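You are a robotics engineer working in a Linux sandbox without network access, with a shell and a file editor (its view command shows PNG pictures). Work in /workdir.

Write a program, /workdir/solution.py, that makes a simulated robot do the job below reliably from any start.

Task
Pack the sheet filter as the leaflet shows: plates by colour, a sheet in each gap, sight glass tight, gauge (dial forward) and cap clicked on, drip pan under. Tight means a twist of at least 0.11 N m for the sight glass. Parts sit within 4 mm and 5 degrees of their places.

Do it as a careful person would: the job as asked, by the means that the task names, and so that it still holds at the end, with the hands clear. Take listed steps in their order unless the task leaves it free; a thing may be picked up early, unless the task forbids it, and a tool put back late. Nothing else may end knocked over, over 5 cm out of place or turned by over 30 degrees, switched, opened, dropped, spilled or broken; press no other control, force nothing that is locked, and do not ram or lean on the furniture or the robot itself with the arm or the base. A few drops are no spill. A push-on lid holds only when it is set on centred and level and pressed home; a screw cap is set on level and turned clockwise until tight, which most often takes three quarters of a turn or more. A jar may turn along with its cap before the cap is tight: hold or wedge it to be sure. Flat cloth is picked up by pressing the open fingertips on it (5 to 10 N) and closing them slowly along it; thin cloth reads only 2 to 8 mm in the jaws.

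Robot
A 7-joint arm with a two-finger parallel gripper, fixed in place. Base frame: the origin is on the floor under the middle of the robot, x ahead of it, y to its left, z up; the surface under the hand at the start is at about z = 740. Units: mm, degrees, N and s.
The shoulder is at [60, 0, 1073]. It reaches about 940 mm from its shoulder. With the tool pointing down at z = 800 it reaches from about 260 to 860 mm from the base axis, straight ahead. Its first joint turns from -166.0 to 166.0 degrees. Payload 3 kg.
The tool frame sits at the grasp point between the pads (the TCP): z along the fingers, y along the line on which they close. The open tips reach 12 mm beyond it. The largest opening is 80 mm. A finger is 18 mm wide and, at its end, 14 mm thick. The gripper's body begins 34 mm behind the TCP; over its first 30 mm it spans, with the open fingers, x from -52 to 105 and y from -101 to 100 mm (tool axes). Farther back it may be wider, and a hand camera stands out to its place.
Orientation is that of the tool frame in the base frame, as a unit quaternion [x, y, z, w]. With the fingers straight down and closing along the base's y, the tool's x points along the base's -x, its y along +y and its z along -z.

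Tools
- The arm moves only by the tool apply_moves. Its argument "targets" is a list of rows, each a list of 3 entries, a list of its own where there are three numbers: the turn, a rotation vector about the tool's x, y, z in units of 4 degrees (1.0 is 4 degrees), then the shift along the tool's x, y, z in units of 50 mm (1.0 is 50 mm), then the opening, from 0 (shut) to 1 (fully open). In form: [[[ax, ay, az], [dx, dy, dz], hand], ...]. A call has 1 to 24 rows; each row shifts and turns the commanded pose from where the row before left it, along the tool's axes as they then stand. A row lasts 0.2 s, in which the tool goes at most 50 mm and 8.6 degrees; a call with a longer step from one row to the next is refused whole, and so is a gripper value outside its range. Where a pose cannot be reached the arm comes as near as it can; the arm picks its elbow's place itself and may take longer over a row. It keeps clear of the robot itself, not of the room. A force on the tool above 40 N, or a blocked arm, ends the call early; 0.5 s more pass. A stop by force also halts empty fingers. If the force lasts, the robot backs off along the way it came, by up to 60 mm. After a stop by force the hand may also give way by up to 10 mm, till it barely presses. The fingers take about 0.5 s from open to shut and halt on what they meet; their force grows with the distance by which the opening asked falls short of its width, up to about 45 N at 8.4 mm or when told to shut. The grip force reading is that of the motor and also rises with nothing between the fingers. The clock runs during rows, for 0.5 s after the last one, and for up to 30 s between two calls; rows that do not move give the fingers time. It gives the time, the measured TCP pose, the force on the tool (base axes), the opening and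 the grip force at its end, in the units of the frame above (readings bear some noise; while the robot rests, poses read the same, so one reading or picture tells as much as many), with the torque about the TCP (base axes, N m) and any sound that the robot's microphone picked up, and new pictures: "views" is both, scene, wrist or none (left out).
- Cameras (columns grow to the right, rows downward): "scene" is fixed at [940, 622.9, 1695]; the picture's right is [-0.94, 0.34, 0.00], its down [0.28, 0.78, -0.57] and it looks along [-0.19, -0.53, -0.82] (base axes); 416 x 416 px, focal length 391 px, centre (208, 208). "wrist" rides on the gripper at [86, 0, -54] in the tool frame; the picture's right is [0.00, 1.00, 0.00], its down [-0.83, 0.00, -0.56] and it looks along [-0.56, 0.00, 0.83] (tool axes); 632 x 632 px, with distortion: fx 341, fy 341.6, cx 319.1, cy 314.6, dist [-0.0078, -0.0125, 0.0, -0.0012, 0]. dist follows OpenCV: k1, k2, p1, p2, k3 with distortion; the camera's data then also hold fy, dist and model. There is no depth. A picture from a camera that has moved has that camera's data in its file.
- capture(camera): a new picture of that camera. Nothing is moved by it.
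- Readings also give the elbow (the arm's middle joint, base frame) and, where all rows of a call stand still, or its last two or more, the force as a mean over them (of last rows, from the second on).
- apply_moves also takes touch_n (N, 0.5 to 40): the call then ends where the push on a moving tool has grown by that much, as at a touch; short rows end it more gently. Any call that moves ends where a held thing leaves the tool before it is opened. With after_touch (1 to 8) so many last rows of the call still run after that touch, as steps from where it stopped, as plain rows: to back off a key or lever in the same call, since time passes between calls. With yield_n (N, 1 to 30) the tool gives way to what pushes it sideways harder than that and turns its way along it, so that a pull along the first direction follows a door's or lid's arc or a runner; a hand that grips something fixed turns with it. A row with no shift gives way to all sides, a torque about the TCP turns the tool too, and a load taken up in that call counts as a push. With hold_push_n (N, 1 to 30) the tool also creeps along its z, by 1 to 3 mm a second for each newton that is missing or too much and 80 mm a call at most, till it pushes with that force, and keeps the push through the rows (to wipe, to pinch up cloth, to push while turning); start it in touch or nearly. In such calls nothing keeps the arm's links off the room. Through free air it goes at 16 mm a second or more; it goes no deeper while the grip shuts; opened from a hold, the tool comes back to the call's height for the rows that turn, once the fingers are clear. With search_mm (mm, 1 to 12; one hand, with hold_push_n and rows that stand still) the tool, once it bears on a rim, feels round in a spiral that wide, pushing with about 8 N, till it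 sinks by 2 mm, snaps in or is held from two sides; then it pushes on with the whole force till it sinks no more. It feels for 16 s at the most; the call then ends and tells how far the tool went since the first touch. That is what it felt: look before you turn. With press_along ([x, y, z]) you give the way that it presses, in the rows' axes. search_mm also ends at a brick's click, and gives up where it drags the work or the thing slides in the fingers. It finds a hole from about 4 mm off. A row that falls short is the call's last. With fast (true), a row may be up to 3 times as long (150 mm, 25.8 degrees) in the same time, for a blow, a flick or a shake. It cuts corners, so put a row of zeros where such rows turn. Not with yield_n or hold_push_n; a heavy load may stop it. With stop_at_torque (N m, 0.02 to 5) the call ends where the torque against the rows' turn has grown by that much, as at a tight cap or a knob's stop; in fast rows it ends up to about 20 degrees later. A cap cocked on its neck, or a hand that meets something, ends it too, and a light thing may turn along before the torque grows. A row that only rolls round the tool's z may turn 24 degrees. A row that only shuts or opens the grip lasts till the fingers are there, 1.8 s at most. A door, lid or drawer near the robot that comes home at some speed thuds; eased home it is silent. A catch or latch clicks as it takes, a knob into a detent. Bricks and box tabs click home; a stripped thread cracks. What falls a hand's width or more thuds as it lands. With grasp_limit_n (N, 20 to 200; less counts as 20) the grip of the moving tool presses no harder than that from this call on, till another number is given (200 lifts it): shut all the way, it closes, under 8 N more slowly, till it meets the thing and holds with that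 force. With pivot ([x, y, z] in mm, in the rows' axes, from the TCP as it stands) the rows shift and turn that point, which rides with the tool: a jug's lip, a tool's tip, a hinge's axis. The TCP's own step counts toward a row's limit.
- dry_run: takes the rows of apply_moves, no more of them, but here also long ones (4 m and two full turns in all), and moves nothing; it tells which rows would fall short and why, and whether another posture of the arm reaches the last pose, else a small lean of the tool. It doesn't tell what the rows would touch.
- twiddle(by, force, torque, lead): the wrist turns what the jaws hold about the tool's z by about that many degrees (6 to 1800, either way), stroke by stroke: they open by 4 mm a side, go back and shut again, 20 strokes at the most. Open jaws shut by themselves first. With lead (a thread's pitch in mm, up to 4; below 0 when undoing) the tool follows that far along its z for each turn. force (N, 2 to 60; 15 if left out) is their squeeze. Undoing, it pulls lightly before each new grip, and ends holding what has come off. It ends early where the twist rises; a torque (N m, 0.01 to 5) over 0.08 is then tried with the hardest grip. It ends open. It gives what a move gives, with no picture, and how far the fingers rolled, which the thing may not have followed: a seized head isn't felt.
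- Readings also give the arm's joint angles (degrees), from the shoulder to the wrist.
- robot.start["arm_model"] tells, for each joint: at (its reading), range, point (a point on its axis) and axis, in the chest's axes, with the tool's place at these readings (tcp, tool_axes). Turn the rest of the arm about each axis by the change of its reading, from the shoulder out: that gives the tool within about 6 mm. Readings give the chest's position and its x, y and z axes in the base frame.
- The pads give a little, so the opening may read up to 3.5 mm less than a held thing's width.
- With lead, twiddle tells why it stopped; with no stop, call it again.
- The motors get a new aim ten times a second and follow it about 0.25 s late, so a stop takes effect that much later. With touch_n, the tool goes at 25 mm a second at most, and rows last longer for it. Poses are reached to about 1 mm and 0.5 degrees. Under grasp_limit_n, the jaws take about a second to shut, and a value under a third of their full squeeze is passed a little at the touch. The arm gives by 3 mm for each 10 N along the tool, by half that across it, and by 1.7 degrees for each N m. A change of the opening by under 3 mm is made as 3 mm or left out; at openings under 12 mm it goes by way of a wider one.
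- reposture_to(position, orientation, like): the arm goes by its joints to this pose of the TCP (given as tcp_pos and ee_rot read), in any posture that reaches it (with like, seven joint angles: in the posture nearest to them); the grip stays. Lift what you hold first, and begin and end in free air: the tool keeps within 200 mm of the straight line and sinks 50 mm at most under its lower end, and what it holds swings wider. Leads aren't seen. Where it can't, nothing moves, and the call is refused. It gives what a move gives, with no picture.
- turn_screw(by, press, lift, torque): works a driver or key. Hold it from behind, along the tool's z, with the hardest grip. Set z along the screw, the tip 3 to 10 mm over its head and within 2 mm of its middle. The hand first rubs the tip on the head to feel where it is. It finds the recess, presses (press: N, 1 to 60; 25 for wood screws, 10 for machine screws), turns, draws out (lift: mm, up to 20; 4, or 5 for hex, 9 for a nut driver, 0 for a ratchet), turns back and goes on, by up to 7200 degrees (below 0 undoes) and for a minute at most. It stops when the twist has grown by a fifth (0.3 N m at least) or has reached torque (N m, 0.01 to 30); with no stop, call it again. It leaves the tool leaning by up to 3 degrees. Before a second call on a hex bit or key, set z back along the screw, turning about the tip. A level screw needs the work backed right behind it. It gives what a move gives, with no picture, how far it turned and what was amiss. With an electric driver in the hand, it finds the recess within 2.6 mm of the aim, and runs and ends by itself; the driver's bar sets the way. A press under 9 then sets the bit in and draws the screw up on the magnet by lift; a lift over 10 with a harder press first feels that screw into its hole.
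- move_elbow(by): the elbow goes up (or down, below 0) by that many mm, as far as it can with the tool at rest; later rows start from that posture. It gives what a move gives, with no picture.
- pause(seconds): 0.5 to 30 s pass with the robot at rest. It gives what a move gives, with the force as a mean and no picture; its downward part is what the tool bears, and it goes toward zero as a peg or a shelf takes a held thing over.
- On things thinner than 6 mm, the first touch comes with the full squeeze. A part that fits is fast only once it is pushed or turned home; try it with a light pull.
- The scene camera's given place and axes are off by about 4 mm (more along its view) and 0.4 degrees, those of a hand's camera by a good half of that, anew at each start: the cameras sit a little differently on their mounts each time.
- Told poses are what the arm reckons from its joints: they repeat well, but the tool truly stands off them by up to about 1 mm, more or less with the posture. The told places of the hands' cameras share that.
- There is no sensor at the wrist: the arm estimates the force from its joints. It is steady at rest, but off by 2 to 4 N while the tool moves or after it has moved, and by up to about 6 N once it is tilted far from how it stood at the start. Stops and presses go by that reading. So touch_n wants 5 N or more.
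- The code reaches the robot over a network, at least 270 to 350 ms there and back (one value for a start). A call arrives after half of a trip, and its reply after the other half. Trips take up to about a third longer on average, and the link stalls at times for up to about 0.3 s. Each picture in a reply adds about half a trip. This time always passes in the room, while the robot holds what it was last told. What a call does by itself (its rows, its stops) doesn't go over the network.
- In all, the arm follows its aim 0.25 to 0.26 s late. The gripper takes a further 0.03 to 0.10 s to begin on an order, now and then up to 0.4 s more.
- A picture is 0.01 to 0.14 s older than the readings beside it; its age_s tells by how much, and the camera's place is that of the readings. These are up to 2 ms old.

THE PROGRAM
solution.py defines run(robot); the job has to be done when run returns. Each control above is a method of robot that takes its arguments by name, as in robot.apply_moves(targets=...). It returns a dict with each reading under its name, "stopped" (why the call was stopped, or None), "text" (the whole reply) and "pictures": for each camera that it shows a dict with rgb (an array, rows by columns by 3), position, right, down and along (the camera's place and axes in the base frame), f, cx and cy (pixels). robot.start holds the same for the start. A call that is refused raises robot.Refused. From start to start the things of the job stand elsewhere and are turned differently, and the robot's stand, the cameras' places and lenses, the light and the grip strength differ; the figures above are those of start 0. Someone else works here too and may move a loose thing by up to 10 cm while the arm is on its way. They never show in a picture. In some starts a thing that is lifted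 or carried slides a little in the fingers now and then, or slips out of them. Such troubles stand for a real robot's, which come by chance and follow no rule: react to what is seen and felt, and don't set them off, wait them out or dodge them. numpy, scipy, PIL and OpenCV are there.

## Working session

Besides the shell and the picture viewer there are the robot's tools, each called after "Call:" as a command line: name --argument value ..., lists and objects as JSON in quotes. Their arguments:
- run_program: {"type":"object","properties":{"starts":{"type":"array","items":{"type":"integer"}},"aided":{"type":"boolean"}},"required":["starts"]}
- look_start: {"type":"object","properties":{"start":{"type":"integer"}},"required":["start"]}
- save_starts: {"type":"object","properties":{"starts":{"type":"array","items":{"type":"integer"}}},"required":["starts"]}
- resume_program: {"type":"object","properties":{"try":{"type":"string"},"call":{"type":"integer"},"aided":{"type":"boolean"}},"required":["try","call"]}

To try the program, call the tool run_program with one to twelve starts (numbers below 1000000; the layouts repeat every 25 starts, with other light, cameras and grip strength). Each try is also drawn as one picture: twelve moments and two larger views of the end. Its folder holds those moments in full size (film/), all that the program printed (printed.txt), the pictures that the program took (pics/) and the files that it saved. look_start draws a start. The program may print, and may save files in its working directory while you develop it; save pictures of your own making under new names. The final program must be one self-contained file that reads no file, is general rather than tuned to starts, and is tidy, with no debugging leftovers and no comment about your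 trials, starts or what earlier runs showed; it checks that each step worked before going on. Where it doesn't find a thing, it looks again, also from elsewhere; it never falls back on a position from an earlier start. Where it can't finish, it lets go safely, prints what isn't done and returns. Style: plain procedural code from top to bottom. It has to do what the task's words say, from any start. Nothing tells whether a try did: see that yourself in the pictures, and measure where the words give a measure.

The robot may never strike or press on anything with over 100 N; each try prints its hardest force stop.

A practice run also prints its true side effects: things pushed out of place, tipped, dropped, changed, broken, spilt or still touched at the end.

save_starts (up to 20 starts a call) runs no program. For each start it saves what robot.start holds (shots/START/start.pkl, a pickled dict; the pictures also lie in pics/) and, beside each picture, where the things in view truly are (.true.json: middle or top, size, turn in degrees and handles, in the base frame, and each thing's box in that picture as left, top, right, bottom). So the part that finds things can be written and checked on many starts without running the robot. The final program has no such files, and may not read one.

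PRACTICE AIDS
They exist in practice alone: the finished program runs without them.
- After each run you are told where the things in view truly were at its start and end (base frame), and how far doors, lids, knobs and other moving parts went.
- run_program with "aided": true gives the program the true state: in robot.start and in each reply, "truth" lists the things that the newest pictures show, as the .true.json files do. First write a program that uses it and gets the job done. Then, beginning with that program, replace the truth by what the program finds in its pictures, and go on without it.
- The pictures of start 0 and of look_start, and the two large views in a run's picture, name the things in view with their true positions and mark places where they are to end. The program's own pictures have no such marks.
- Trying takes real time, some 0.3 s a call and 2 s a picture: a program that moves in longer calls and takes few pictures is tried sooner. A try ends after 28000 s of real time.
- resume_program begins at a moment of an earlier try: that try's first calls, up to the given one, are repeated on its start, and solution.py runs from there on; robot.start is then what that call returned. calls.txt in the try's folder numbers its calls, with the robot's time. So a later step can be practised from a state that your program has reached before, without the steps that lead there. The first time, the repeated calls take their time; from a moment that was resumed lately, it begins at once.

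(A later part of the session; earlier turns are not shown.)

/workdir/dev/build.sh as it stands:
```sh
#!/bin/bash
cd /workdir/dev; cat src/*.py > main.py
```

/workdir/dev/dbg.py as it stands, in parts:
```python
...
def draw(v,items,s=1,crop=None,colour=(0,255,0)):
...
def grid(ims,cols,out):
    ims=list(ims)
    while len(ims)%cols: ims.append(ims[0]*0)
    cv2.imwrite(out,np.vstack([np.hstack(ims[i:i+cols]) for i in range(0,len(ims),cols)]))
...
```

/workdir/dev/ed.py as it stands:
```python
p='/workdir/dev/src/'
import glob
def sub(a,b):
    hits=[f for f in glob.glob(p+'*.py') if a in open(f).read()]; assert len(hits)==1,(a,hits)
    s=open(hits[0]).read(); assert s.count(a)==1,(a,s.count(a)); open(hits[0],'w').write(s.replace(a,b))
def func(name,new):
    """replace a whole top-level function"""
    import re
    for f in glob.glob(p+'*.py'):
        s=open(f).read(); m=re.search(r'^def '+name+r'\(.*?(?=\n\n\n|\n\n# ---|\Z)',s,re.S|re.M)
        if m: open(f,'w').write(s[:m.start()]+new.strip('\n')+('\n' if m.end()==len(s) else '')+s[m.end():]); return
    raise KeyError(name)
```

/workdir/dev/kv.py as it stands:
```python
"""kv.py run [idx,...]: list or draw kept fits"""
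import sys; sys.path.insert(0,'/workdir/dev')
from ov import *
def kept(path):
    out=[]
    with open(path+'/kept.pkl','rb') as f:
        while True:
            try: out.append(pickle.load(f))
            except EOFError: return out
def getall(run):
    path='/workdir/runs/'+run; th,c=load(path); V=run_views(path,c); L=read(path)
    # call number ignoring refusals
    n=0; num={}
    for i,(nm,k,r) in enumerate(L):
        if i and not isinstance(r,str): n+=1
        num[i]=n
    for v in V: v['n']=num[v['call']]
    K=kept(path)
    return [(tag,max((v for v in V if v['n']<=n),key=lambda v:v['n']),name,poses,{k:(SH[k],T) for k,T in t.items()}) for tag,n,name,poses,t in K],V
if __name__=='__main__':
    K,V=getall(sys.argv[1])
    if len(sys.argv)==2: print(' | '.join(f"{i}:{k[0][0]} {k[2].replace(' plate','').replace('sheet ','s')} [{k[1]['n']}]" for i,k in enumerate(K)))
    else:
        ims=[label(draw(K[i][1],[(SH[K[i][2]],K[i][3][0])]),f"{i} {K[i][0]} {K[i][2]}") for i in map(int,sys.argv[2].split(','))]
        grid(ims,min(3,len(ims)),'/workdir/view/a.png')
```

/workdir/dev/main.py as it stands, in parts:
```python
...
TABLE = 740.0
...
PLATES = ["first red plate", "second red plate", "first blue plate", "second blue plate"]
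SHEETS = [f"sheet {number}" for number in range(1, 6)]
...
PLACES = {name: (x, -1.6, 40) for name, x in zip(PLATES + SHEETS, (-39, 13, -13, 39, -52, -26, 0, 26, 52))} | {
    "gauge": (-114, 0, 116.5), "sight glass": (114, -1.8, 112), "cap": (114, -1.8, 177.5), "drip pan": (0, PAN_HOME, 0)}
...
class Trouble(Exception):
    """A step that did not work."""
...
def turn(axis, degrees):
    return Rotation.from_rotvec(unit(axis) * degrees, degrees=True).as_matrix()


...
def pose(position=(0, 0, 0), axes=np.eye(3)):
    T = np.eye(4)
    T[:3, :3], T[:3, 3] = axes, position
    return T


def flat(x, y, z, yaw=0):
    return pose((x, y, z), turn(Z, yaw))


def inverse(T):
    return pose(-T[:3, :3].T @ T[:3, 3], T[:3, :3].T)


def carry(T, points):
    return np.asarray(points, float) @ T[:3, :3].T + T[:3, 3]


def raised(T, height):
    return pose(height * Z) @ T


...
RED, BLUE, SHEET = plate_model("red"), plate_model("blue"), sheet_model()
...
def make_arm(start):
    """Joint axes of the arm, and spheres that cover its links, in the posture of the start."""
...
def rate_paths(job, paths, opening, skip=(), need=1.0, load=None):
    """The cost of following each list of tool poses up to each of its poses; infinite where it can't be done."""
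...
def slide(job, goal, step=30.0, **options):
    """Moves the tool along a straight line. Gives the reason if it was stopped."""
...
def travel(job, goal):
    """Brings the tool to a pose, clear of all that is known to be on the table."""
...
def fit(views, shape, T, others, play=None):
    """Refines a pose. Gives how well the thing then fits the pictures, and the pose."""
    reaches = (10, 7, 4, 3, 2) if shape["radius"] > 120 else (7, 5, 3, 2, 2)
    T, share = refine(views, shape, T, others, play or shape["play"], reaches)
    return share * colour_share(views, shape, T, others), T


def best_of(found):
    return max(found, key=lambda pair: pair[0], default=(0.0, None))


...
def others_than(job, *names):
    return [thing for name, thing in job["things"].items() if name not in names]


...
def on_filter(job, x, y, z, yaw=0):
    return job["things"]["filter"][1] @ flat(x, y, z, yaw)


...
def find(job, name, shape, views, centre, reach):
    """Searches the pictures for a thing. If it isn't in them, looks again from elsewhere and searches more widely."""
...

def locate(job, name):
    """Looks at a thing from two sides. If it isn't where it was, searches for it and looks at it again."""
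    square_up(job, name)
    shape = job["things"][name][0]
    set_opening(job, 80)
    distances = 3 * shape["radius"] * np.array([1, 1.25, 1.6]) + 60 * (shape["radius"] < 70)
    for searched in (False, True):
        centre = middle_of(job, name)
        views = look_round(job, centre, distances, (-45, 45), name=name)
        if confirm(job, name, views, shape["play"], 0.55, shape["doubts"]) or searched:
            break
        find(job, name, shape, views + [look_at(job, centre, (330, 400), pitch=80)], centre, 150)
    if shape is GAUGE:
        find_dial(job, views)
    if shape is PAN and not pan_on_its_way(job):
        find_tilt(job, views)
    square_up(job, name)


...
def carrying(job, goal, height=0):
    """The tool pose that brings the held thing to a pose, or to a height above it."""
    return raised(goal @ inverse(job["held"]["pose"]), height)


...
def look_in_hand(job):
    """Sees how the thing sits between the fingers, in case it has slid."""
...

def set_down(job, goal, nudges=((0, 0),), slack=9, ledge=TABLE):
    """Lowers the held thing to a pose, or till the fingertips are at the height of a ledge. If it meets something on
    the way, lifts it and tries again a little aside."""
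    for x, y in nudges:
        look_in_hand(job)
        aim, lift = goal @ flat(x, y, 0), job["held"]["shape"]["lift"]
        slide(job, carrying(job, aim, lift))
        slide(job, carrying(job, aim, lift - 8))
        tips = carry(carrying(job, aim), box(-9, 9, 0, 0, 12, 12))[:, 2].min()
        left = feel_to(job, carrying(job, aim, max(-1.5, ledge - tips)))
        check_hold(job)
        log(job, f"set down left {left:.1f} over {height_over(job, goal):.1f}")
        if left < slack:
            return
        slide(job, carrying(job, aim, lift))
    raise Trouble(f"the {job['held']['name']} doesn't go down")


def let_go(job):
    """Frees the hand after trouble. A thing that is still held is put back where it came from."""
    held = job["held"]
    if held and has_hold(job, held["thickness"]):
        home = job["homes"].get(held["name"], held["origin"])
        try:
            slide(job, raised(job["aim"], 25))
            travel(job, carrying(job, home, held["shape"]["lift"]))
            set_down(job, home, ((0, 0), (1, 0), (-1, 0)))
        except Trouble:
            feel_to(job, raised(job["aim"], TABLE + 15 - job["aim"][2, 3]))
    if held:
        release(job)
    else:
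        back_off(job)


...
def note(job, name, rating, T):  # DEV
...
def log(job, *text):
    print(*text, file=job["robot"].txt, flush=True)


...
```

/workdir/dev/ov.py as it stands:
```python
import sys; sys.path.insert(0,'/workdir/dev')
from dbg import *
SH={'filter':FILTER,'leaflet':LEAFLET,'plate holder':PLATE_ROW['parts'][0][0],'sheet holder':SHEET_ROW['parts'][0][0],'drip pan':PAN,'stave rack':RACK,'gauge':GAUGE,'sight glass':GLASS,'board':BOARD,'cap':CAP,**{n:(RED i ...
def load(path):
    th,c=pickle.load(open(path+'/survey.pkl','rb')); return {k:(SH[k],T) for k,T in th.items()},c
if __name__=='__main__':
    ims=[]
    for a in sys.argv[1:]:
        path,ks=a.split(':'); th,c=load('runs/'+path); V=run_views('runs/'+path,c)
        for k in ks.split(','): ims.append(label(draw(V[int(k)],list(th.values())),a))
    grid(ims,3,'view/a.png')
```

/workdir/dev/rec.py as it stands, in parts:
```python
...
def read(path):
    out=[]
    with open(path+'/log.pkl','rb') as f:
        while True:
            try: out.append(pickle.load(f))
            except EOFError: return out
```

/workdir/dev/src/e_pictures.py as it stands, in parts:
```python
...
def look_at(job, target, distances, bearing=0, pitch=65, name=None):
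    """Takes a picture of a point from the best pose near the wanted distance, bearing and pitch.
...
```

```bash
cd /workdir; cat > /tmp/e3.py <<'E'
import sys; sys.path.insert(0,'/workdir/dev')
from ed import *
sub('''def locate(job, name):
''','''def find_in_slot(job, name, views):
    """Whether the pictures show a plate or a sheet in its slot, where it may stick at any height."""
    shape, goal = job["things"][name][0], on_filter(job, *PLACES[name])
    guesses = [raised(goal @ pose(60 * Z, turn(X, angle)) @ pose(-60 * Z), height)
               for height in range(0, 100, 10) for angle in (0, -7, 7, -14, 14)]
    rating, T = best_of([fit(views, shape, guess, others_than(job, name), (3, 3, 4, 3, 3, 2)) for guess in guesses])
    note(job, "in slot", rating, T)
    if rating < 0.5 or abs((inverse(goal) @ T)[0, 3]) > 10:
        return False
    job["things"][name] = shape, T
    return True


def locate(job, name):
''')
sub('''        find(job, name, shape, views + [look_at(job, centre, (330, 400), pitch=80)], centre, 150)
''','''        views += [look_at(job, centre, (330, 400), pitch=80)]
        if not (name in PLATES + SHEETS and find_in_slot(job, name, views)):
            find(job, name, shape, views, centre, 150)
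''')
sub('''def set_down(job, goal,''','''def turn_round(job, goal):
    """Whether a held plate or sheet has to go in end for end: it may have turned so far between the fingers that the
    arm can't reach its place otherwise."""
    held = job["held"]
    if held["name"] not in PLATES + SHEETS:
        return False
    paths = [[carrying(job, goal @ flat(0, 0, 0, yaw), height) for height in (115, 70, 25)] for yaw in (0, 180)]
    as_it_is, turned = np.isfinite(rate_paths(job, paths, held["thickness"], need=-6)[:, -1])
    if not (as_it_is or turned):
        raise Trouble(f"the {held['name']} has turned too far in the fingers")
    log(job, f"way round {as_it_is} {turned}")
    held["pose"] = held["pose"] @ flat(0, 0, 0, 0 if as_it_is else 180)
    return not as_it_is


def set_down(job, goal,''')
sub('''        aim, lift = goal @ flat(x, y, 0), job["held"]["shape"]["lift"]
''','''        aim, lift = goal @ flat(x, y, 0), job["held"]["shape"]["lift"]
        if turn_round(job, goal):
            travel(job, carrying(job, goal, lift))
            look_in_hand(job)
''')
sub('''            slide(job, raised(job["aim"], 25))
            travel(job, carrying(job, home''','''            slide(job, raised(job["aim"], 25))
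            turn_round(job, home)
            travel(job, carrying(job, home''')
E
python3 /tmp/e3.py; sh dev/build.sh; cat > /tmp/s1.py <<'E'
import sys,time; sys.path.insert(0,'/workdir/dev')
from ov import *
import kv, main
K,V=kv.getall('062_start1194')
class R: txt=sys.stdout; n=0
tag,view,name,poses,things=K[30]
j=[j for j,v in enumerate(V) if v is view][0]
L=read('/workdir/runs/062_start1194')
job=dict(robot=R,things=things,arm=make_arm(L[0][2]),floor=TABLE,held=None)
t=time.time()
print(find_in_slot(job,name,V[j-1:j+2]),time.time()-t, carry(job['things'][name][1],60*Z))
grid([draw(v,[job['things'][name]]) for v in V[j-1:j+2]],3,'view/a.png')
# way round
for i in (25,26):
    tag,view,name,poses,things=K[i]
    job['things']=things; job['held']=dict(name=name,shape=SHEET,pose=inverse(view['tool'])@poses[0],thickness=4)
    print(turn_round(job,on_filter(job,*PLACES[name])))
# no false alarms
for i,(tag,view,name,poses,things) in enumerate(K[:24]):
    if tag=='hand':
        job['things']=things; job['held']=dict(name=name,shape=SH[name],pose=inverse(view['tool'])@poses[0],thickness=4)
        print(name,turn_round(job,on_filter(job,*PLACES[name])))
    if tag=='confirm' and name in SHEETS and K[i+1][0]=='hand' and i>8:
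        job['things']=things; j=[j for j,v in enumerate(V) if v is K[30][1]][0]
tag,view,name,poses,things=K[30]
for nm in ('sheet 4','sheet 3','second blue plate'):
    job['things']=dict(things); print(nm,find_in_slot(job,nm,V[j-1:j+2]))
E
python3 /tmp/s1.py
```

```text
in slot 0.38 [51.  11.  37.1] yaw 0.6 tilt 14.0
False 3.680901527404785 [697.6167601  182.70881104 920.61196498]
way round False True
True
way round False True
True
way round True True
first red plate False
way round True True
second red plate False
way round True True
first blue plate False
way round True True
second blue plate False
way round True True
sheet 1 False
way round True True
sheet 2 False
way round True True
sheet 3 False
way round True True
sheet 4 False
in slot 0.60 [29.6 -1.6 41. ] yaw -0.1 tilt 1.6
sheet 4 True
in slot 0.73 [-3.1 -2.  40.4] yaw 0.0 tilt 1.8
sheet 3 True
in slot 0.65 [40.1 -0.3 40.5] yaw 0.1 tilt 0.3
second blue plate True
```

View /workdir/view/a.png

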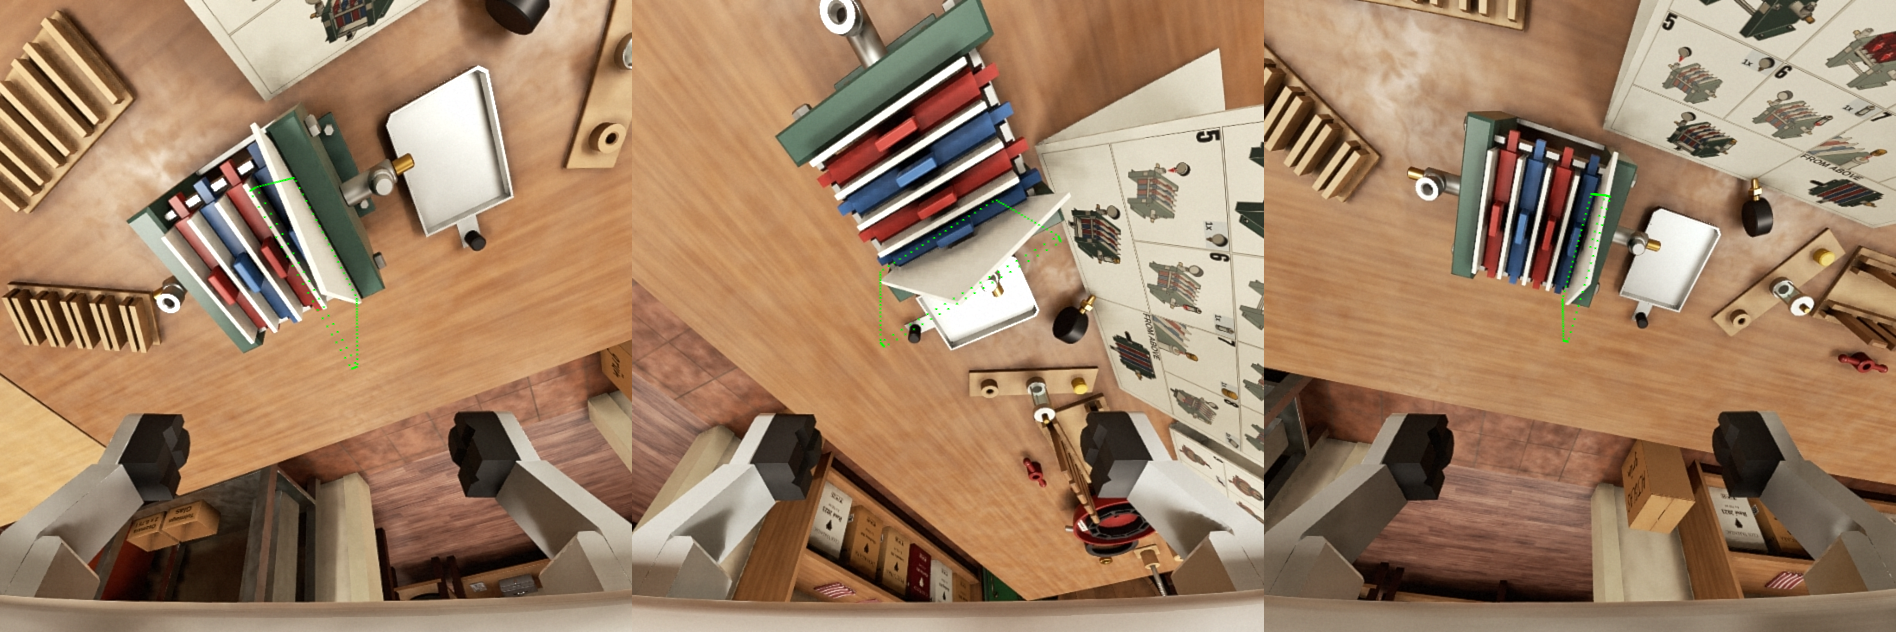

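```bash
cd /workdir; cat > /tmp/e4.py <<'E'
import sys; sys.path.insert(0,'/workdir/dev')
from ed import *
sub('''for height in range(0, 100, 10) for angle in (0, -7, 7, -14, 14)]''','''for height in range(0, 100, 10) for angle in range(-42, 43, 7)]''')
sub('''where it may stick at any height."""''','''where it may stick at any height and angle."""''')
E
python3 /tmp/e4.py; sh dev/build.sh; python3 /tmp/s1.py | grep -v "way round\|False$"; grep -n "stroke\|room\|plan" runs/062_start1222/log.txt | tail -40 | cut -c1-110
```

```text
in slot 0.87 [ 52.8 -34.9 105.6] yaw -0.1 tilt 38.8
True 9.361093521118164 [685.80976343 187.18316425 892.35262457]
True
True
in slot 0.65 [29.6 -1.4 40.5] yaw -0.1 tilt 1.6
sheet 4 True
in slot 0.73 [-3.1 -2.  40.4] yaw 0.0 tilt 1.8
sheet 3 True
in slot 0.73 [39.4  0.4 40. ] yaw 0.1 tilt 0.3
second blue plate True
51:plan first red plate: direct 38 best 38 of 1 here 42 there 45
74:plan second red plate: direct 13 best 13 of 1 here 44 there 44
98:plan first blue plate: direct 38 best 38 of 1 here 40 there 33
122:plan second blue plate: direct 34 best 34 of 1 here 50 there 32
147:plan sheet 1: direct 61 best 61 of 1 here 152 there 144
176:plan sheet 2: direct 61 best 61 of 1 here 152 there 144
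204:plan sheet 3: direct 62 best 62 of 1 here 140 there 144
232:plan sheet 4: direct 62 best 62 of 1 here 134 there 144
261:plan sheet 5: direct 41 best 41 of 1 here 116 there 144
296:plan drip pan: direct 75 best 75 of 1 here 115 there 7
338:plan gauge: direct 70 best 70 of 1 here 76 there 234
407:plan sight glass: direct inf best 263 of 109 here 6 there 1
433:plan sight glass: direct inf best 139 of 55 here 9 there 1
461:plan sight glass: direct 6 best 6 of 1 here 7 there 1
479:  [358] 767.4 twidd n0 {'by': 720, 'force': 20, 'torque': 0.25, 'lead': 1.6} [628.6, -347.5, 919.3] F [2.0
480:  [359] 805.2 twidd n0 {'by': 720, 'force': 20, 'torque': 0.25, 'lead': 1.6} [628.6, -347.6, 918.2] F [2.4
481:  [360] 819.2 twidd n0 {'by': 720, 'force': 20, 'torque': 0.25, 'lead': 1.6} [628.4, -348.0, 918.3] F [0.2
504:plan cap: direct 68 best 68 of 1 here 6 there 9
536:stroke -178 to -157 grip [-25.  32.  15.] lean 0 o6.0
537:room: drag ['drip pan'] [ 0. 21.  0.] lean 0
552:stroke -167 to -146 grip [-25.  20.  15.] lean 0 o6.0
553:room: drag ['drip pan'] [ 1. 21.  0.] lean 0
567:stroke -155 to -143 grip [-50.  -5.  17.] lean 4 o22
585:stroke -144 to -126 grip [-25.  -0.  15.] lean 0 o6.0
586:room: drag ['drip pan'] [-0. 18.  0.] lean 0
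600:stroke -136 to -124 grip [-50. -12.  16.] lean 0 o22
618:stroke -125 to -107 grip [-25. -20.  15.] lean 0 o6.0
619:room: drag ['drip pan'] [-0. 18.  0.] lean 0
633:stroke -116 to -104 grip [-25. -28.  15.] lean 0 o6.0
634:room: drag ['drip pan'] [-0. 12.  0.] lean 0
646:stroke -110 to -80 grip [-12. -80.  42.] lean 15 o6.0
647:room: drag ['drip pan'] [-1. 30.  0.] lean 15
661:stroke -81 to -55 grip [-12. -80.  41.] lean 4 o6.0
662:room: drag ['drip pan'] [-0. 26.  0.] lean 4
676:stroke -56 to -38 grip [-12. -92.  40.] lean 0 o6.0
677:room: drag ['drip pan'] [ 0. 18.  0.] lean 0
691:stroke -48 to -29 grip [  0. -99.  28.] lean 0.0 o0
704:stroke -30 to -23 grip [   0. -100.   18.] lean 3.0 o0
717:stroke -23 to -20 grip [   0. -100.   18.] lean 3.0 o0
```

Call:
run_program --starts '[1220,1194,1200,1201,1203,1206,1207,1208]'

```text
start 1220: the program ran to its end; ended at 453 s after 164 calls; force stops 0; side effects: none; picture: runs/063_start1220/film.png
truly, at the start (base frame, mm): inlet plate middle [796.0, 316.0, 813.0], turned -106.0 degrees; outlet plate middle [769.0, 219.0, 813.0], turned -106.0 degrees; inlet plate middle [783.0, 267.0, 813.0], turned -106.0 degrees; outlet plate middle [755.0, 171.0, 813.0], turned -106.0 degrees; filter sheet middle [492.0, 266.0, 810.0], turned -105.0 degrees; filter sheet middle [482.0, 229.0, 810.0], turned -105.0 degrees; filter sheet middle [472.0, 192.0, 810.0], turned -105.0 degrees; filter sheet middle [462.0, 156.0, 810.0], turned -105.0 degrees; filter sheet middle [452.0, 119.0, 810.0], turned -105.0 degrees; drip pan middle [600.0, -219.0, 755.0], turned -94.0 degrees; pressure gauge middle [604.0, -438.0, 790.0], turned -72.0 degrees; sight glass middle [678.0, -414.0, 787.0], turned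 -72.0 degrees; vent cap middle [758.0, -375.0, 757.0], turned -4.0 degrees; sheet holder middle [472.0, 192.0, 757.0], turned -105.0 degrees
truly, at the end (base frame, mm): inlet plate middle [796.0, 316.0, 813.0], turned -106.0 degrees; outlet plate middle [769.0, 219.0, 813.0], turned -106.0 degrees; inlet plate middle [783.0, 267.0, 813.0], turned -106.0 degrees; outlet plate middle [755.0, 171.0, 813.0], turned -106.0 degrees; filter sheet middle [492.0, 266.0, 810.0], turned -105.0 degrees; filter sheet middle [482.0, 229.0, 810.0], turned -105.0 degrees; filter sheet middle [472.0, 192.0, 810.0], turned -105.0 degrees; filter sheet middle [462.0, 156.0, 810.0], turned -105.0 degrees; filter sheet middle [452.0, 119.0, 810.0], turned -105.0 degrees; drip pan middle [600.0, -219.0, 755.0], turned -94.0 degrees; pressure gauge middle [604.0, -438.0, 790.0], turned -72.0 degrees; sight glass middle [678.0, -414.0, 787.0], turned -72.0 degrees; vent cap middle [758.0, -375.0, 757.0], turned -4.0 degrees; sheet holder middle [472.0, 192.0, 757.0], turned -105.0 degrees
Stopped: the plate holder is not to be seen. Not done: first red plate, second red plate, first blue plate, second blue plate, sheet 1, sheet 2, sheet 3, sheet 4, sheet 5, gauge, sight glass, cap, drip pan.
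578 s 515 MB

start 1194: the program ran to its end; ended at 1189 s after 502 calls; force stops 0; side effects: none; picture: runs/063_start1194/film.png
truly, at the start (base frame, mm): inlet plate middle [499.0, -110.0, 813.0], turned 96.0 degrees; outlet plate middle [488.0, -11.0, 813.0], turned 96.0 degrees; inlet plate middle [493.0, -60.0, 813.0], turned 96.0 degrees; outlet plate middle [482.0, 39.0, 813.0], turned 96.0 degrees; filter sheet middle [641.0, -249.0, 810.0], turned 56.0 degrees; filter sheet middle [662.0, -218.0, 810.0], turned 56.0 degrees; filter sheet middle [683.0, -186.0, 810.0], turned 56.0 degrees; filter sheet middle [704.0, -155.0, 810.0], turned 56.0 degrees; filter sheet middle [726.0, -123.0, 810.0], turned 56.0 degrees; drip pan middle [754.0, 329.0, 755.0], turned 88.0 degrees; pressure gauge middle [622.0, 409.0, 764.0], turned -148.0 degrees; sight glass middle [720.0, 517.0, 787.0], turned 63.0 degrees; vent cap middle [658.0, 549.0, 757.0], turned 63.0 degrees; plate holder middle [491.0, -35.0, 753.0], turned 96.0 degrees
truly, at the end (base frame, mm): inlet plate middle [689.0, 97.0, 843.0], turned 90.0 degrees; outlet plate middle [689.0, 122.0, 843.0], turned 90.0 degrees; inlet plate middle [689.0, 149.0, 843.0], turned 90.0 degrees; outlet plate middle [689.0, 174.0, 843.0], turned 90.0 degrees; filter sheet middle [690.0, 187.0, 840.0], turned 90.0 degrees; filter sheet middle [690.0, 162.0, 840.0], turned 90.0 degrees; filter sheet middle [691.0, 135.0, 840.0], turned 90.0 degrees; filter sheet middle [689.0, 110.0, 840.0], turned 90.0 degrees; filter sheet middle [690.0, 84.0, 840.0], turned 90.0 degrees; drip pan middle [709.0, 135.0, 755.0], turned 90.0 degrees; pressure gauge middle [688.0, 21.0, 895.0],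 turned 90.0 degrees; sight glass middle [690.0, 249.0, 891.0], turned -77.0 degrees; vent cap middle [690.0, 249.0, 928.0], turned -125.0 degrees
The filter is packed.
997 s 270 MB

start 1200: the program ran to its end; ended at 1161 s after 502 calls; force stops 0; side effects: none; picture: runs/063_start1200/film.png
truly, at the start (base frame, mm): inlet plate middle [532.0, -252.0, 813.0], turned 98.0 degrees; outlet plate middle [518.0, -153.0, 813.0], turned 98.0 degrees; inlet plate middle [525.0, -203.0, 813.0], turned 98.0 degrees; outlet plate middle [510.0, -104.0, 813.0], turned 98.0 degrees; filter sheet middle [809.0, -257.0, 810.0], turned 77.0 degrees; filter sheet middle [818.0, -220.0, 810.0], turned 77.0 degrees; filter sheet middle [826.0, -183.0, 810.0], turned 77.0 degrees; filter sheet middle [834.0, -146.0, 810.0], turned 77.0 degrees; filter sheet middle [842.0, -109.0, 810.0], turned 77.0 degrees; drip pan middle [791.0, 313.0, 755.0], turned 76.0 degrees; pressure gauge middle [838.0, 453.0, 790.0], turned 76.0 degrees; sight glass middle [775.0, 454.0, 763.0], turned 151.0 degrees; vent cap middle [695.0, 489.0, 757.0], turned 76.0 degrees; leaflet middle [450.0, 321.0, 873.0], turned 92.0 degrees
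truly, at the end (base frame, mm): inlet plate middle [690.0, 47.0, 843.0], turned 90.0 degrees; outlet plate middle [688.0, 72.0, 843.0], turned 90.0 degrees; inlet plate middle [691.0, 98.0, 843.0], turned 90.0 degrees; outlet plate middle [691.0, 124.0, 843.0], turned 90.0 degrees; filter sheet middle [691.0, 137.0, 840.0], turned 90.0 degrees; filter sheet middle [689.0, 111.0, 840.0], turned 90.0 degrees; filter sheet middle [690.0, 85.0, 840.0], turned 90.0 degrees; filter sheet middle [690.0, 59.0, 840.0], turned 90.0 degrees; filter sheet middle [690.0, 33.0, 840.0], turned 90.0 degrees; drip pan middle [709.0, 85.0, 755.0], turned 90.0 degrees; pressure gauge middle [688.0, -29.0, 895.0], turned 90.0 degrees; sight glass middle [690.0, 199.0, 891.0], turned -117.0 degrees; vent cap middle [690.0, 199.0, 928.0], turned 123.0 degrees; leaflet middle [450.0, 321.0, 873.0], turned 92.0 degrees
The filter is packed.
976 s 275 MB

start 1201: the program ran to its end; ended at 602 s after 269 calls; force stops 0; side effects: none; picture: runs/063_start1201/film.png
truly, at the start (base frame, mm): inlet plate middle [545.0, -409.0, 813.0], turned 118.0 degrees; outlet plate middle [499.0, -321.0, 813.0], turned 118.0 degrees; inlet plate middle [522.0, -365.0, 813.0], turned 118.0 degrees; outlet plate middle [475.0, -277.0, 813.0], turned 118.0 degrees; filter sheet middle [784.0, -366.0, 810.0], turned 120.0 degrees; filter sheet middle [765.0, -333.0, 810.0], turned 120.0 degrees; filter sheet middle [746.0, -299.0, 810.0], turned 120.0 degrees; filter sheet middle [727.0, -266.0, 810.0], turned 120.0 degrees; filter sheet middle [709.0, -233.0, 810.0], turned 120.0 degrees; drip pan middle [745.0, 156.0, 755.0], turned 112.0 degrees; pressure gauge middle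 [750.0, 375.0, 751.0], turned 69.0 degrees; sight glass middle [699.0, 323.0, 787.0], turned 74.0 degrees; vent cap middle [640.0, 360.0, 757.0], turned 171.0 degrees; leaflet middle [426.0, 101.0, 873.0], turned 94.0 degrees
truly, at the end (base frame, mm): inlet plate middle [640.0, -103.0, 843.0], turned 90.0 degrees; outlet plate middle [640.0, -79.0, 843.0], turned 90.0 degrees; inlet plate middle [640.0, -53.0, 843.0], turned 90.0 degrees; outlet plate middle [460.0, -244.0, 762.0], turned -62.0 degrees; filter sheet middle [784.0, -366.0, 810.0], turned 120.0 degrees; filter sheet middle [765.0, -333.0, 810.0], turned 120.0 degrees; filter sheet middle [746.0, -299.0, 810.0], turned 120.0 degrees; filter sheet middle [727.0, -266.0, 810.0], turned 120.0 degrees; filter sheet middle [709.0, -233.0, 810.0], turned 120.0 degrees; drip pan middle [745.0, 156.0, 755.0], turned 112.0 degrees; pressure gauge middle [750.0, 375.0, 751.0], turned 69.0 degrees; sight glass middle [699.0, 323.0, 787.0], turned 74.0 degrees; vent cap middle [640.0, 360.0, 757.0], turned 171.0 degrees; leaflet middle [426.0, 101.0, 873.0], turned 94.0 degrees
Stopped: there is no way to hold the second blue plate. Not done: second blue plate, sheet 1, sheet 2, sheet 3, sheet 4, sheet 5, gauge, sight glass, cap, drip pan.
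595 s 276 MB

start 1203: the program ran to its end; ended at 925 s after 391 calls; force stops 0; side effects: none; picture: runs/063_start1203/film.png
truly, at the start (base frame, mm): inlet plate middle [402.0, -203.0, 813.0], turned 72.0 degrees; outlet plate middle [433.0, -108.0, 813.0], turned 72.0 degrees; inlet plate middle [417.0, -156.0, 813.0], turned 72.0 degrees; outlet plate middle [448.0, -61.0, 813.0], turned 72.0 degrees; filter sheet middle [594.0, -229.0, 810.0], turned 55.0 degrees; filter sheet middle [616.0, -198.0, 810.0], turned 55.0 degrees; filter sheet middle [638.0, -167.0, 810.0], turned 55.0 degrees; filter sheet middle [660.0, -136.0, 810.0], turned 55.0 degrees; filter sheet middle [682.0, -105.0, 810.0], turned 55.0 degrees; drip pan middle [550.0, 316.0, 755.0], turned 110.0 degrees; pressure gauge middle [608.0, 497.0, 790.0], turned 101.0 degrees; sight glass middle [525.0, 492.0, 764.0], turned -58.0 degrees; vent cap middle [463.0, 470.0, 757.0], turned 101.0 degrees; plate holder middle [425.0, -132.0, 753.0], turned 72.0 degrees; sheet holder middle [638.0, -167.0, 757.0], turned 55.0 degrees
truly, at the end (base frame, mm): inlet plate middle [539.0, 97.0, 843.0], turned 90.0 degrees; outlet plate middle [541.0, 123.0, 843.0], turned 90.0 degrees; inlet plate middle [541.0, 149.0, 843.0], turned 90.0 degrees; outlet plate middle [542.0, 174.0, 843.0], turned 90.0 degrees; filter sheet middle [540.0, 187.0, 840.0], turned 90.0 degrees; filter sheet middle [541.0, 161.0, 840.0], turned 90.0 degrees; filter sheet middle [540.0, 136.0, 840.0], turned 90.0 degrees; filter sheet middle [540.0, 109.0, 840.0], turned 90.0 degrees; filter sheet middle [541.0, 83.0, 840.0], turned 90.0 degrees; drip pan middle [558.0, 134.0, 755.0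], turned 90.0 degrees; pressure gauge middle [538.0, 21.0, 895.0], turned 90.0 degrees; sight glass middle [540.0, 249.0, 891.0], turned 146.0 degrees; vent cap middle [540.0, 249.0, 928.0], turned 94.0 degrees; plate holder middle [425.0, -132.0, 753.0], turned 72.0 degrees
The filter is packed.
934 s 270 MB

start 1206: the program ran to its end; ended at 836 s after 352 calls; force stops 0; side effects: none; picture: runs/063_start1206/film.png
truly, at the start (base frame, mm): inlet plate middle [386.0, -264.0, 813.0], turned 97.0 degrees; outlet plate middle [373.0, -165.0, 813.0], turned 97.0 degrees; inlet plate middle [379.0, -214.0, 813.0], turned 97.0 degrees; outlet plate middle [367.0, -115.0, 813.0], turned 97.0 degrees; filter sheet middle [629.0, -160.0, 810.0], turned 63.0 degrees; filter sheet middle [646.0, -126.0, 810.0], turned 63.0 degrees; filter sheet middle [664.0, -92.0, 810.0], turned 63.0 degrees; filter sheet middle [681.0, -59.0, 810.0], turned 63.0 degrees; filter sheet middle [699.0, -25.0, 810.0], turned 63.0 degrees; drip pan middle [567.0, 295.0, 755.0], turned 118.0 degrees; pressure gauge middle [651.0, 458.0, 790.0], turned 98.0 degrees; sight glass middle [574.0, 447.0, 787.0], turned 98.0 degrees; vent cap middle [505.0, 437.0, 757.0], turned 98.0 degrees; leaflet middle [323.0, 274.0, 873.0], turned 84.0 degrees
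truly, at the end (base frame, mm): inlet plate middle [540.0, 47.0, 843.0], turned 90.0 degrees; outlet plate middle [540.0, 72.0, 843.0], turned 90.0 degrees; inlet plate middle [539.0, 99.0, 843.0], turned 90.0 degrees; outlet plate middle [539.0, 125.0, 843.0], turned 90.0 degrees; filter sheet middle [540.0, 137.0, 840.0], turned 90.0 degrees; filter sheet middle [540.0, 113.0, 840.0], turned 90.0 degrees; filter sheet middle [540.0, 86.0, 840.0], turned 90.0 degrees; filter sheet middle [539.0, 60.0, 840.0], turned 90.0 degrees; filter sheet middle [539.0, 34.0, 840.0], turned 90.0 degrees; drip pan middle [560.0, 87.0, 755.0], turned 89.0 degrees; pressure gauge middle [538.0, -29.0, 895.0], turned 90.0 degrees; sight glass middle [540.0, 199.0, 891.0], turned 131.0 degrees; vent cap middle [540.0, 199.0, 928.0], turned 144.0 degrees; leaflet middle [323.0, 274.0, 873.0], turned 84.0 degrees
The filter is packed.
838 s 272 MB

start 1207: the program ran to its end; ended at 1028 s after 454 calls; force stops 0; side effects: none; picture: runs/063_start1207/film.png
truly, at the start (base frame, mm): inlet plate middle [296.0, -417.0, 813.0], turned 65.0 degrees; outlet plate middle [338.0, -326.0, 813.0], turned 65.0 degrees; inlet plate middle [317.0, -371.0, 813.0], turned 65.0 degrees; outlet plate middle [359.0, -280.0, 813.0], turned 65.0 degrees; filter sheet middle [474.0, -573.0, 810.0], turned 61.0 degrees; filter sheet middle [493.0, -540.0, 810.0], turned 61.0 degrees; filter sheet middle [511.0, -507.0, 810.0], turned 61.0 degrees; filter sheet middle [530.0, -473.0, 810.0], turned 61.0 degrees; filter sheet middle [548.0, -440.0, 810.0], turned 61.0 degrees; drip pan middle [795.0, -160.0, 755.0], turned 54.0 degrees; pressure gauge middle [950.0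, -144.0, 790.0], turned 32.0 degrees; sight glass middle [904.0, -98.0, 763.0], turned -148.0 degrees; vent cap middle [872.0, -19.0, 757.0], turned 32.0 degrees; leaflet middle [532.0, 17.0, 873.0], turned 51.0 degrees
truly, at the end (base frame, mm): inlet plate middle [556.0, -277.0, 843.0], turned 45.0 degrees; outlet plate middle [574.0, -260.0, 843.0], turned 45.0 degrees; inlet plate middle [593.0, -241.0, 843.0], turned 45.0 degrees; outlet plate middle [611.0, -223.0, 843.0], turned 45.0 degrees; filter sheet middle [546.0, -288.0, 840.0], turned 45.0 degrees; filter sheet middle [566.0, -269.0, 840.0], turned 45.0 degrees; filter sheet middle [583.0, -250.0, 840.0], turned 45.0 degrees; filter sheet middle [602.0, -232.0, 840.0], turned 45.0 degrees; filter sheet middle [620.0, -213.0, 840.0], turned 45.0 degrees; drip pan middle [597.0, -264.0, 755.0], turned 45.0 degrees; pressure gauge middle [501.0, -330.0, 895.0], turned 45.0 degrees; sight glass middle [664.0, -170.0, 891.0], turned -83.0 degrees; vent cap middle [664.0, -170.0, 928.0], turned 75.0 degrees; leaflet middle [532.0, 17.0, 873.0], turned 51.0 degrees
The filter is packed.
941 s 272 MB

start 1208: the program ran to its end; ended at 948 s after 429 calls; force stops 0; side effects: none; picture: runs/063_start1208/film.png
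truly, at the start (base frame, mm): inlet plate middle [513.0, -180.0, 813.0], turned 81.0 degrees; outlet plate middle [528.0, -81.0, 813.0], turned 81.0 degrees; inlet plate middle [520.0, -131.0, 813.0], turned 81.0 degrees; outlet plate middle [536.0, -32.0, 813.0], turned 81.0 degrees; filter sheet middle [861.0, -78.0, 810.0], turned 90.0 degrees; filter sheet middle [861.0, -40.0, 810.0], turned 90.0 degrees; filter sheet middle [861.0, -2.0, 810.0], turned 90.0 degrees; filter sheet middle [861.0, 36.0, 810.0], turned 90.0 degrees; filter sheet middle [861.0, 74.0, 810.0], turned 90.0 degrees; drip pan middle [730.0, 328.0, 755.0], turned 121.0 degrees; pressure gauge middle [794.0, 482.0, 790.0], turned 79.0 degrees; sight glass middle [702.0, 502.0, 764.0], turned 120.0 degrees; vent cap middle [650.0, 510.0, 757.0], turned 79.0 degrees; leaflet middle [401.0, 402.0, 873.0], turned 89.0 degrees; oak stave middle [602.0, 631.0, 800.0], turned 90.0 degrees
truly, at the end (base frame, mm): inlet plate middle [640.0, 97.0, 843.0], turned 90.0 degrees; outlet plate middle [640.0, 122.0, 843.0], turned 90.0 degrees; inlet plate middle [639.0, 149.0, 843.0], turned 90.0 degrees; outlet plate middle [639.0, 174.0, 843.0], turned 90.0 degrees; filter sheet middle [639.0, 187.0, 840.0], turned 90.0 degrees; filter sheet middle [640.0, 161.0, 840.0], turned 90.0 degrees; filter sheet middle [640.0, 135.0, 840.0], turned 90.0 degrees; filter sheet middle [639.0, 110.0, 840.0], turned 90.0 degrees; filter sheet middle [640.0, 82.0, 840.0], turned 90.0 degrees; drip pan middle [658.0, 136.0, 755.0], turned 90.0 degrees; pressure gauge middle [638.0, 21.0, 895.0], turned 90.0 degrees; sight glass middle [640.0, 249.0, 891.0], turned 45.0 degrees; vent cap middle [640.0,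 249.0, 928.0], turned -148.0 degrees; leaflet middle [401.0, 402.0, 873.0], turned 89.0 degrees
The filter is packed.
872 s 271 MB
```

```bash
cd /workdir; grep -v "^  \[" runs/063_start1220/log.txt | cut -c1-150 | head -20; n=$(grep -n "plan second blue" runs/063_start1201/log.txt | head -1 | cut -d: -f1); sed -n "$n,+230p" runs/063_start1201/log.txt | grep -v "repos\|capture" | cut -c1-150 | head -90; grep -h "way round\|TROUBLE\|in slot" runs/063_start1194/log.txt | uniq -c; python3 dev/kv.py 063_start1201
```

```text
filter 0.30 [662.  -34.3 740. ] yaw -89.9 tilt 0.0
ports 0.25 0.48
leaflet 0.14 [400.8 158.5  -0. ] yaw -69.8 tilt 0.0
leaflet 0.20 [-106.3  -95.     0. ] yaw 164.4 tilt 0.0
leaflet 0.26 [ 125.3 -344.3    0. ] yaw 0.2 tilt 0.0
plate holder 0.54 [-278.2  113.3    0. ] yaw -16.1 tilt 0.0
ends [np.float64(0.85), np.float64(0.01), np.float64(0.09)]
sheet holder 0.19 [115.8 199.9   0. ] yaw -38.2 tilt 0.0
sheet holder 0.20 [ 54.7 255.7   0. ] yaw -37.9 tilt 0.0
sheet holder 0.22 [126.9 221.4   0. ] yaw 90.9 tilt 0.0
TROUBLE again: the sheet holder is not to be seen
filter 0.32 [662.3 -34.4 740. ] yaw -89.9 tilt 0.0
ports 0.27 0.49
leaflet 0.14 [537.   55.3   0. ] yaw 0.0 tilt 0.0
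leaflet 0.19 [-96.9 -96.9   0. ] yaw 161.4 tilt 0.0
leaflet 0.25 [ 139.9 -344.5    0. ] yaw 0.1 tilt 0.0
plate holder 0.02 [-404.   401.6    0. ] yaw 16.2 tilt 0.0
plate holder 0.02 [-404.   401.6    0. ] yaw 16.2 tilt 0.0
plate holder 0.02 [-404.   401.6    0. ] yaw 16.2 tilt 0.0
plan second blue plate: direct 33 best 33 of 1 here 46 there 33
  [87] 232.5 apply n2  [639.6, -78.6, 948.3] F [-0.5, 0.4, 0.2] w 29.8 0.0 q [-8, 15, 1, 118, 0, 47, -7] mean force: [-0.62, 0.64, 0.14]
confirm1 second blue plate moved [0.6 0.1] colour 0.86 0.79 [-211.   162.5   10. ] yaw 27.8 tilt 0.0
  [90] 236.5 apply n1  [475.6, -276.4, 898.2] F [0.5, 1.1, 0.0] w 29.8 0.1 q [-26, 8, -7, 137, 2, 35, -63]
  [91] 238.5 apply n4 {'touch_n': 8} [475.6, -276.6, 867.7] F [0.2, 0.1, 1.1] w 29.8 0.0 q [-27, 12, -7, 138, 3, 30, -64]
  [92] 239.9 apply n2  [475.6, -276.5, 867.8] F [0.5, 0.0, 0.9] w 6.7 40.0 q [-27, 12, -7, 138, 3, 30, -64] mean force: [0.43, 0.01, 1.09]
took second blue plate lean 0 drop 0 o30
  [93] 242.0 apply n8  [475.5, -276.2, 966.1] F [-0.1, 1.2, -0.3] w 0.0 31.2 q [-26, 0, -8, 135, 0, 45, -62] stopped in row 6: the held thing left the
TROUBLE the second blue plate slipped out of the fingers
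  [94] 243.0 apply n1  [475.5, -276.2, 966.1] F [-0.2, 1.0, 0.1] w 0.0 31.1 q [-26, 0, -8, 135, 0, 45, -62] mean force: [-0.12, 1.11, 0.15]
  [95] 244.4 apply n2  [475.5, -276.2, 966.1] F [-0.1, 1.3, 0.1] w 12.0 0.1 q [-26, 0, -8, 135, 0, 45, -62] mean force: [-0.13, 1.07, 0.15]
  [96] 246.1 apply n4  [475.7, -276.3, 1016.3] F [0.0, 0.2, 0.2] w 12.0 0.1 q [-26, -4, -8, 132, -1, 52, -61]
  [97] 247.7 apply n2  [475.7, -276.3, 1016.2] F [-0.1, 0.4, 0.4] w 80.0 0.0 q [-26, -4, -8, 132, -1, 52, -61] mean force: [-0.08, 0.38, 0.24]
confirm2 second blue plate moved [5.6 1.6] colour 0.00 0.18 [-206.   164.4  109.8] yaw 28.0 tilt 1.6
in slot 0.00 [37.5 -3.8 79.6] yaw -0.4 tilt 1.4
second blue plate 0.75 [-197.5  167.6   39.6] yaw -150.7 tilt 108.7
confirm2 second blue plate moved [2.8 3.2] colour 0.90 0.82 [-198.9  167.2   37.2] yaw -152.0 tilt 105.5
off 282.9 162.8
plan second blue plate: direct inf best inf of 1 here 0 there 33
room: drag ['second blue plate'] [-35. -20.   0.] lean 15
  [109] 284.9 apply n2  [391.3, -224.6, 1000.8] F [0.4, -0.9, -0.1] w 5.7 0.0 q [-32, -20, -2, 151, -1, 49, -50] mean force: [0.35, -0.94, 0.03]
  [111] 288.4 apply n1  [456.4, -233.1, 821.9] F [0.6, 1.3, -0.4] w 5.7 0.1 q [-32, 18, 0, 134, 6, 42, 11]
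  [112] 290.4 apply n4 {'touch_n': 8} [451.5, -227.7, 793.0] F [1.1, 0.9, -0.1] w 5.7 0.0 q [-31, 22, 0, 135, 7, 38, 10]
  [113] 292.4 apply n6 {'hold_push_n': 8, 'press_along': [-0.2588190451022681, 1.5319985579616142e-16, 0.9659258262891379]} [451.4, -227.6, 792.6] F [
  [114] 295.2 apply n10 {'hold_push_n': 8, 'press_along': [-0.2588190451022681, 1.5319985579616142e-16, 0.9659258262891379]} [470.9, -261.6, 794.8] F 
  [115] 297.0 apply n5 {'hold_push_n': 1, 'press_along': [-0.2588190451022681, 1.5319985579616142e-16, 0.9659258262891379]} [470.5, -262.5, 795.2] F [
  [116] 298.0 apply n1  [470.5, -262.8, 798.6] F [1.0, 0.3, 0.1] w 5.7 0.0 q [-32, 25, -1, 128, 6, 42, 9]
  [117] 299.6 apply n4  [479.8, -272.4, 846.8] F [0.3, 0.8, 0.1] w 5.7 0.1 q [-32, 20, -2, 126, 5, 49, 9]
  [118] 301.3 apply n2  [480.2, -272.0, 846.8] F [0.4, 1.1, -0.4] w 79.8 0.0 q [-32, 20, -2, 126, 5, 49, 9] mean force: [0.41, 0.99, -0.38]
confirm2 second blue plate moved [3.8 1.3] colour 0.90 0.80 [-231.1  148.7   39.8] yaw 28.2 tilt 106.8
off 293.3 162.8
plan second blue plate: direct inf best inf of 1 here 0 there 33
TROUBLE there is no way to hold the second blue plate
  [124] 313.9 apply n4 {'touch_n': 15} [435.7, -251.3, 975.0] F [0.1, 0.7, -0.3] w 79.8 0.1 q [-26, -8, -8, 144, -2, 45, -46]
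  [125] 315.1 apply n2  [435.7, -251.4, 974.8] F [-0.2, 0.9, -0.2] w 79.8 0.0 q [-26, -8, -8, 144, -2, 45, -46] mean force: [0.0, 0.8, -0.2]
confirm2 second blue plate moved [0.2 0.2] colour 0.91 0.82 [-231.2  148.7   40. ] yaw 28.5 tilt 107.0
off 293.3 162.9
plan second blue plate: direct inf best inf of 1 here 0 there 33
TROUBLE there is no way to hold the second blue plate
  [132] 329.9 apply n4 {'touch_n': 15} [435.1, -249.4, 975.7] F [0.1, 0.1, 0.3] w 79.8 0.0 q [-32, -8, -2, 144, -1, 45, -47]
  [133] 331.1 apply n2  [435.2, -249.5, 975.7] F [0.0, 0.0, 0.1] w 79.8 0.1 q [-32, -8, -2, 144, -1, 45, -47] mean force: [0.18, 0.09, 0.15]
confirm2 second blue plate moved [0.8 0.3] colour 0.91 0.81 [-231.3  148.7   39.4] yaw 28.7 tilt 106.7
off 293.4 162.9
plan second blue plate: direct inf best inf of 1 here 0 there 33
TROUBLE there is no way to hold the second blue plate
  [140] 346.0 apply n4 {'touch_n': 15} [435.2, -249.5, 975.5] F [0.8, 1.0, 0.7] w 79.8 0.1 q [-30, -9, -4, 144, -1, 45, -46]
  [141] 347.2 apply n2  [435.2, -249.5, 975.4] F [0.9, 1.1, 0.6] w 79.8 0.0 q [-30, -9, -4, 144, -1, 45, -46] mean force: [0.88, 1.1, 0.65]
confirm2 second blue plate moved [0.3 0.2] colour 0.90 0.81 [-231.1  148.6   39.8] yaw 28.7 tilt 106.9
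off 293.2 162.9
plan second blue plate: direct inf best inf of 1 here 0 there 33
TROUBLE there is no way to hold the second blue plate
  [148] 362.0 apply n4 {'touch_n': 15} [435.3, -249.8, 975.4] F [-0.3, 0.1, 1.0] w 79.8 0.1 q [-33, -8, 0, 144, 0, 45, -47]
  [149] 363.2 apply n2  [435.3, -249.8, 975.2] F [-0.3, 0.1, 0.9] w 79.8 0.0 q [-33, -8, 0, 144, 0, 45, -47] mean force: [-0.31, 0.02, 0.85]
confirm2 second blue plate moved [0.4 0.3] colour 0.91 0.76 [-230.9  148.6   40.3] yaw 28.1 tilt 107.1
off 293.0 162.8
plan second blue plate: direct inf best inf of 1 here 0 there 33
TROUBLE there is no way to hold the second blue plate
  [156] 378.0 apply n4 {'touch_n': 15} [435.7, -249.5, 975.9] F [-0.1, 0.6, -0.2] w 79.8 0.0 q [-32, -9, -2, 144, 0, 45, -47]
  [157] 379.2 apply n2  [435.6, -249.5, 975.7] F [-0.1, 0.5, 0.0] w 79.8 0.1 q [-32, -9, -2, 144, 0, 45, -47] mean force: [-0.03, 0.57, 0.0]
confirm2 second blue plate moved [0.9 0.3] colour 0.90 0.82 [-231.2  148.9   39.7] yaw 28.7 tilt 106.9
off 293.4 163.0
plan second blue plate: direct inf best inf of 1 here 0 there 33
TROUBLE there is no way to hold the second blue plate
  [164] 394.0 apply n4 {'touch_n': 15} [435.5, -249.4, 976.2] F [-0.1, 0.0, 0.7] w 79.8 0.0 q [-33, -8, 0, 144, 0, 45, -47]
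  [165] 395.2 apply n2  [435.6, -249.6, 976.0] F [-0.1, -0.2, 0.6] w 79.8 0.1 q [-33, -8, 0, 144, 0, 45, -47] mean force: [-0.32, -0.32, 0.63]
confirm2 second blue plate moved [0.4 0.1] colour 0.90 0.76 [-230.9  148.7   40.2] yaw 28.3 tilt 107.0
off 293.1 162.9
plan second blue plate: direct inf best inf of 1 here 0 there 33
TROUBLE there is no way to hold the second blue plate
  [172] 409.9 apply n4 {'touch_n': 15} [435.1, -249.6, 976.1] F [0.0, 0.5, 0.4] w 79.8 0.0 q [-32, -9, -2, 144, 0, 45, -47]
  [173] 411.2 apply n2  [435.2, -249.7, 976.0] F [0.0, 0.4, 0.5] w 79.8 0.0 q [-32, -8, -2, 144, 0, 45, -47] mean force: [-0.06, 0.45, 0.49]
confirm2 second blue plate moved [1.2 0.4] colour 0.92 0.82 [-231.3  148.7   39.1] yaw 29.3 tilt 106.7
off 293.3 163.1
plan second blue plate: direct inf best inf of 1 here 0 there 33
TROUBLE there is no way to hold the second blue plate
  [180] 425.9 apply n4 {'touch_n': 15} [435.5, -249.1, 976.0] F [-0.1, -1.4, 0.8] w 79.8 0.1 q [-30, -9, -4, 144, -1, 45, -46]
  [181] 427.2 apply n2  [435.6, -249.2, 975.9] F [-0.1, -1.3, 0.8] w 79.8 0.1 q [-30, -8, -4, 144, -1, 45, -46] mean force: [0.03, -1.31, 0.87]
confirm2 second blue plate moved [0.4 0.2] colour 0.91 0.82 [-231.   148.6   39.4] yaw 28.9 tilt 106.8
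off 293.1 163.0
TROUBLE again: there is no way to hold the second blue plate
  [188] 440.5 apply n4 {'touch_n': 15} [435.7, -249.0, 975.6] F [0.1, 0.1, 0.3] w 79.8 0.1 q [-33, -8, 0, 144, 0, 45, -47]
plan second blue plate: direct inf best inf of 1 here 0 there 33
TROUBLE there is no way to hold the second blue plate
  [189] 444.0 apply n4 {'touch_n': 15} [435.4, -249.0, 1008.0] F [0.0, 0.1, 1.6] w 79.8 0.1 q [-33, -12, -1, 142, 0, 50, -47]
  [190] 445.2 apply n2  [435.4, -249.0, 1007.7] F [-0.1, 0.0, 1.5] w 79.8 0.1 q [-33, -12, -1, 142, 0, 50, -47] mean force: [-0.18, -0.04, 1.58]
confirm2 second blue plate moved [0.2 0.2] colour 0.90 0.82 [-231.   148.6   39.9] yaw 28.3 tilt 106.9
off 293.1 162.9
plan second blue plate: direct inf best inf of 1 here 0 there 33
TROUBLE there is no way to hold the second blue plate
  [197] 459.9 apply n4 {'touch_n': 15} [435.5, -249.7, 976.2] F [0.1, 0.0, 0.4] w 79.8 0.0 q [-33, -9, -1, 144, 0, 45, -47]
      9 way round True True
0:c first red [39] | 1:h first red [45] | 2:c first red [52] | 3:c second red [55] | 4:h second red [62] | 5:c second red [69] | 6:c first blue [72] | 7:h first blue [79] | 8:c first blue [86] | 9:c second blue [89] | 10:c second blue [101] | 11:c second blue [108] | 12:c second blue [123] | 13:c second blue [131] | 14:c second blue [139] | 15:c second blue [147] | 16:c second blue [155] | 17:c second blue [163] | 18:c second blue [171] | 19:c second blue [179] | 20:c second blue [187] | 21:c second blue [196] | 22:c second blue [204] | 23:c second blue [212] | 24:c second blue [220] | 25:c second blue [228] | 26:c second blue [236] | 27:c second blue [244] | 28:c second blue [252] | 29:c second blue [260] | 30:c second blue [268]
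```

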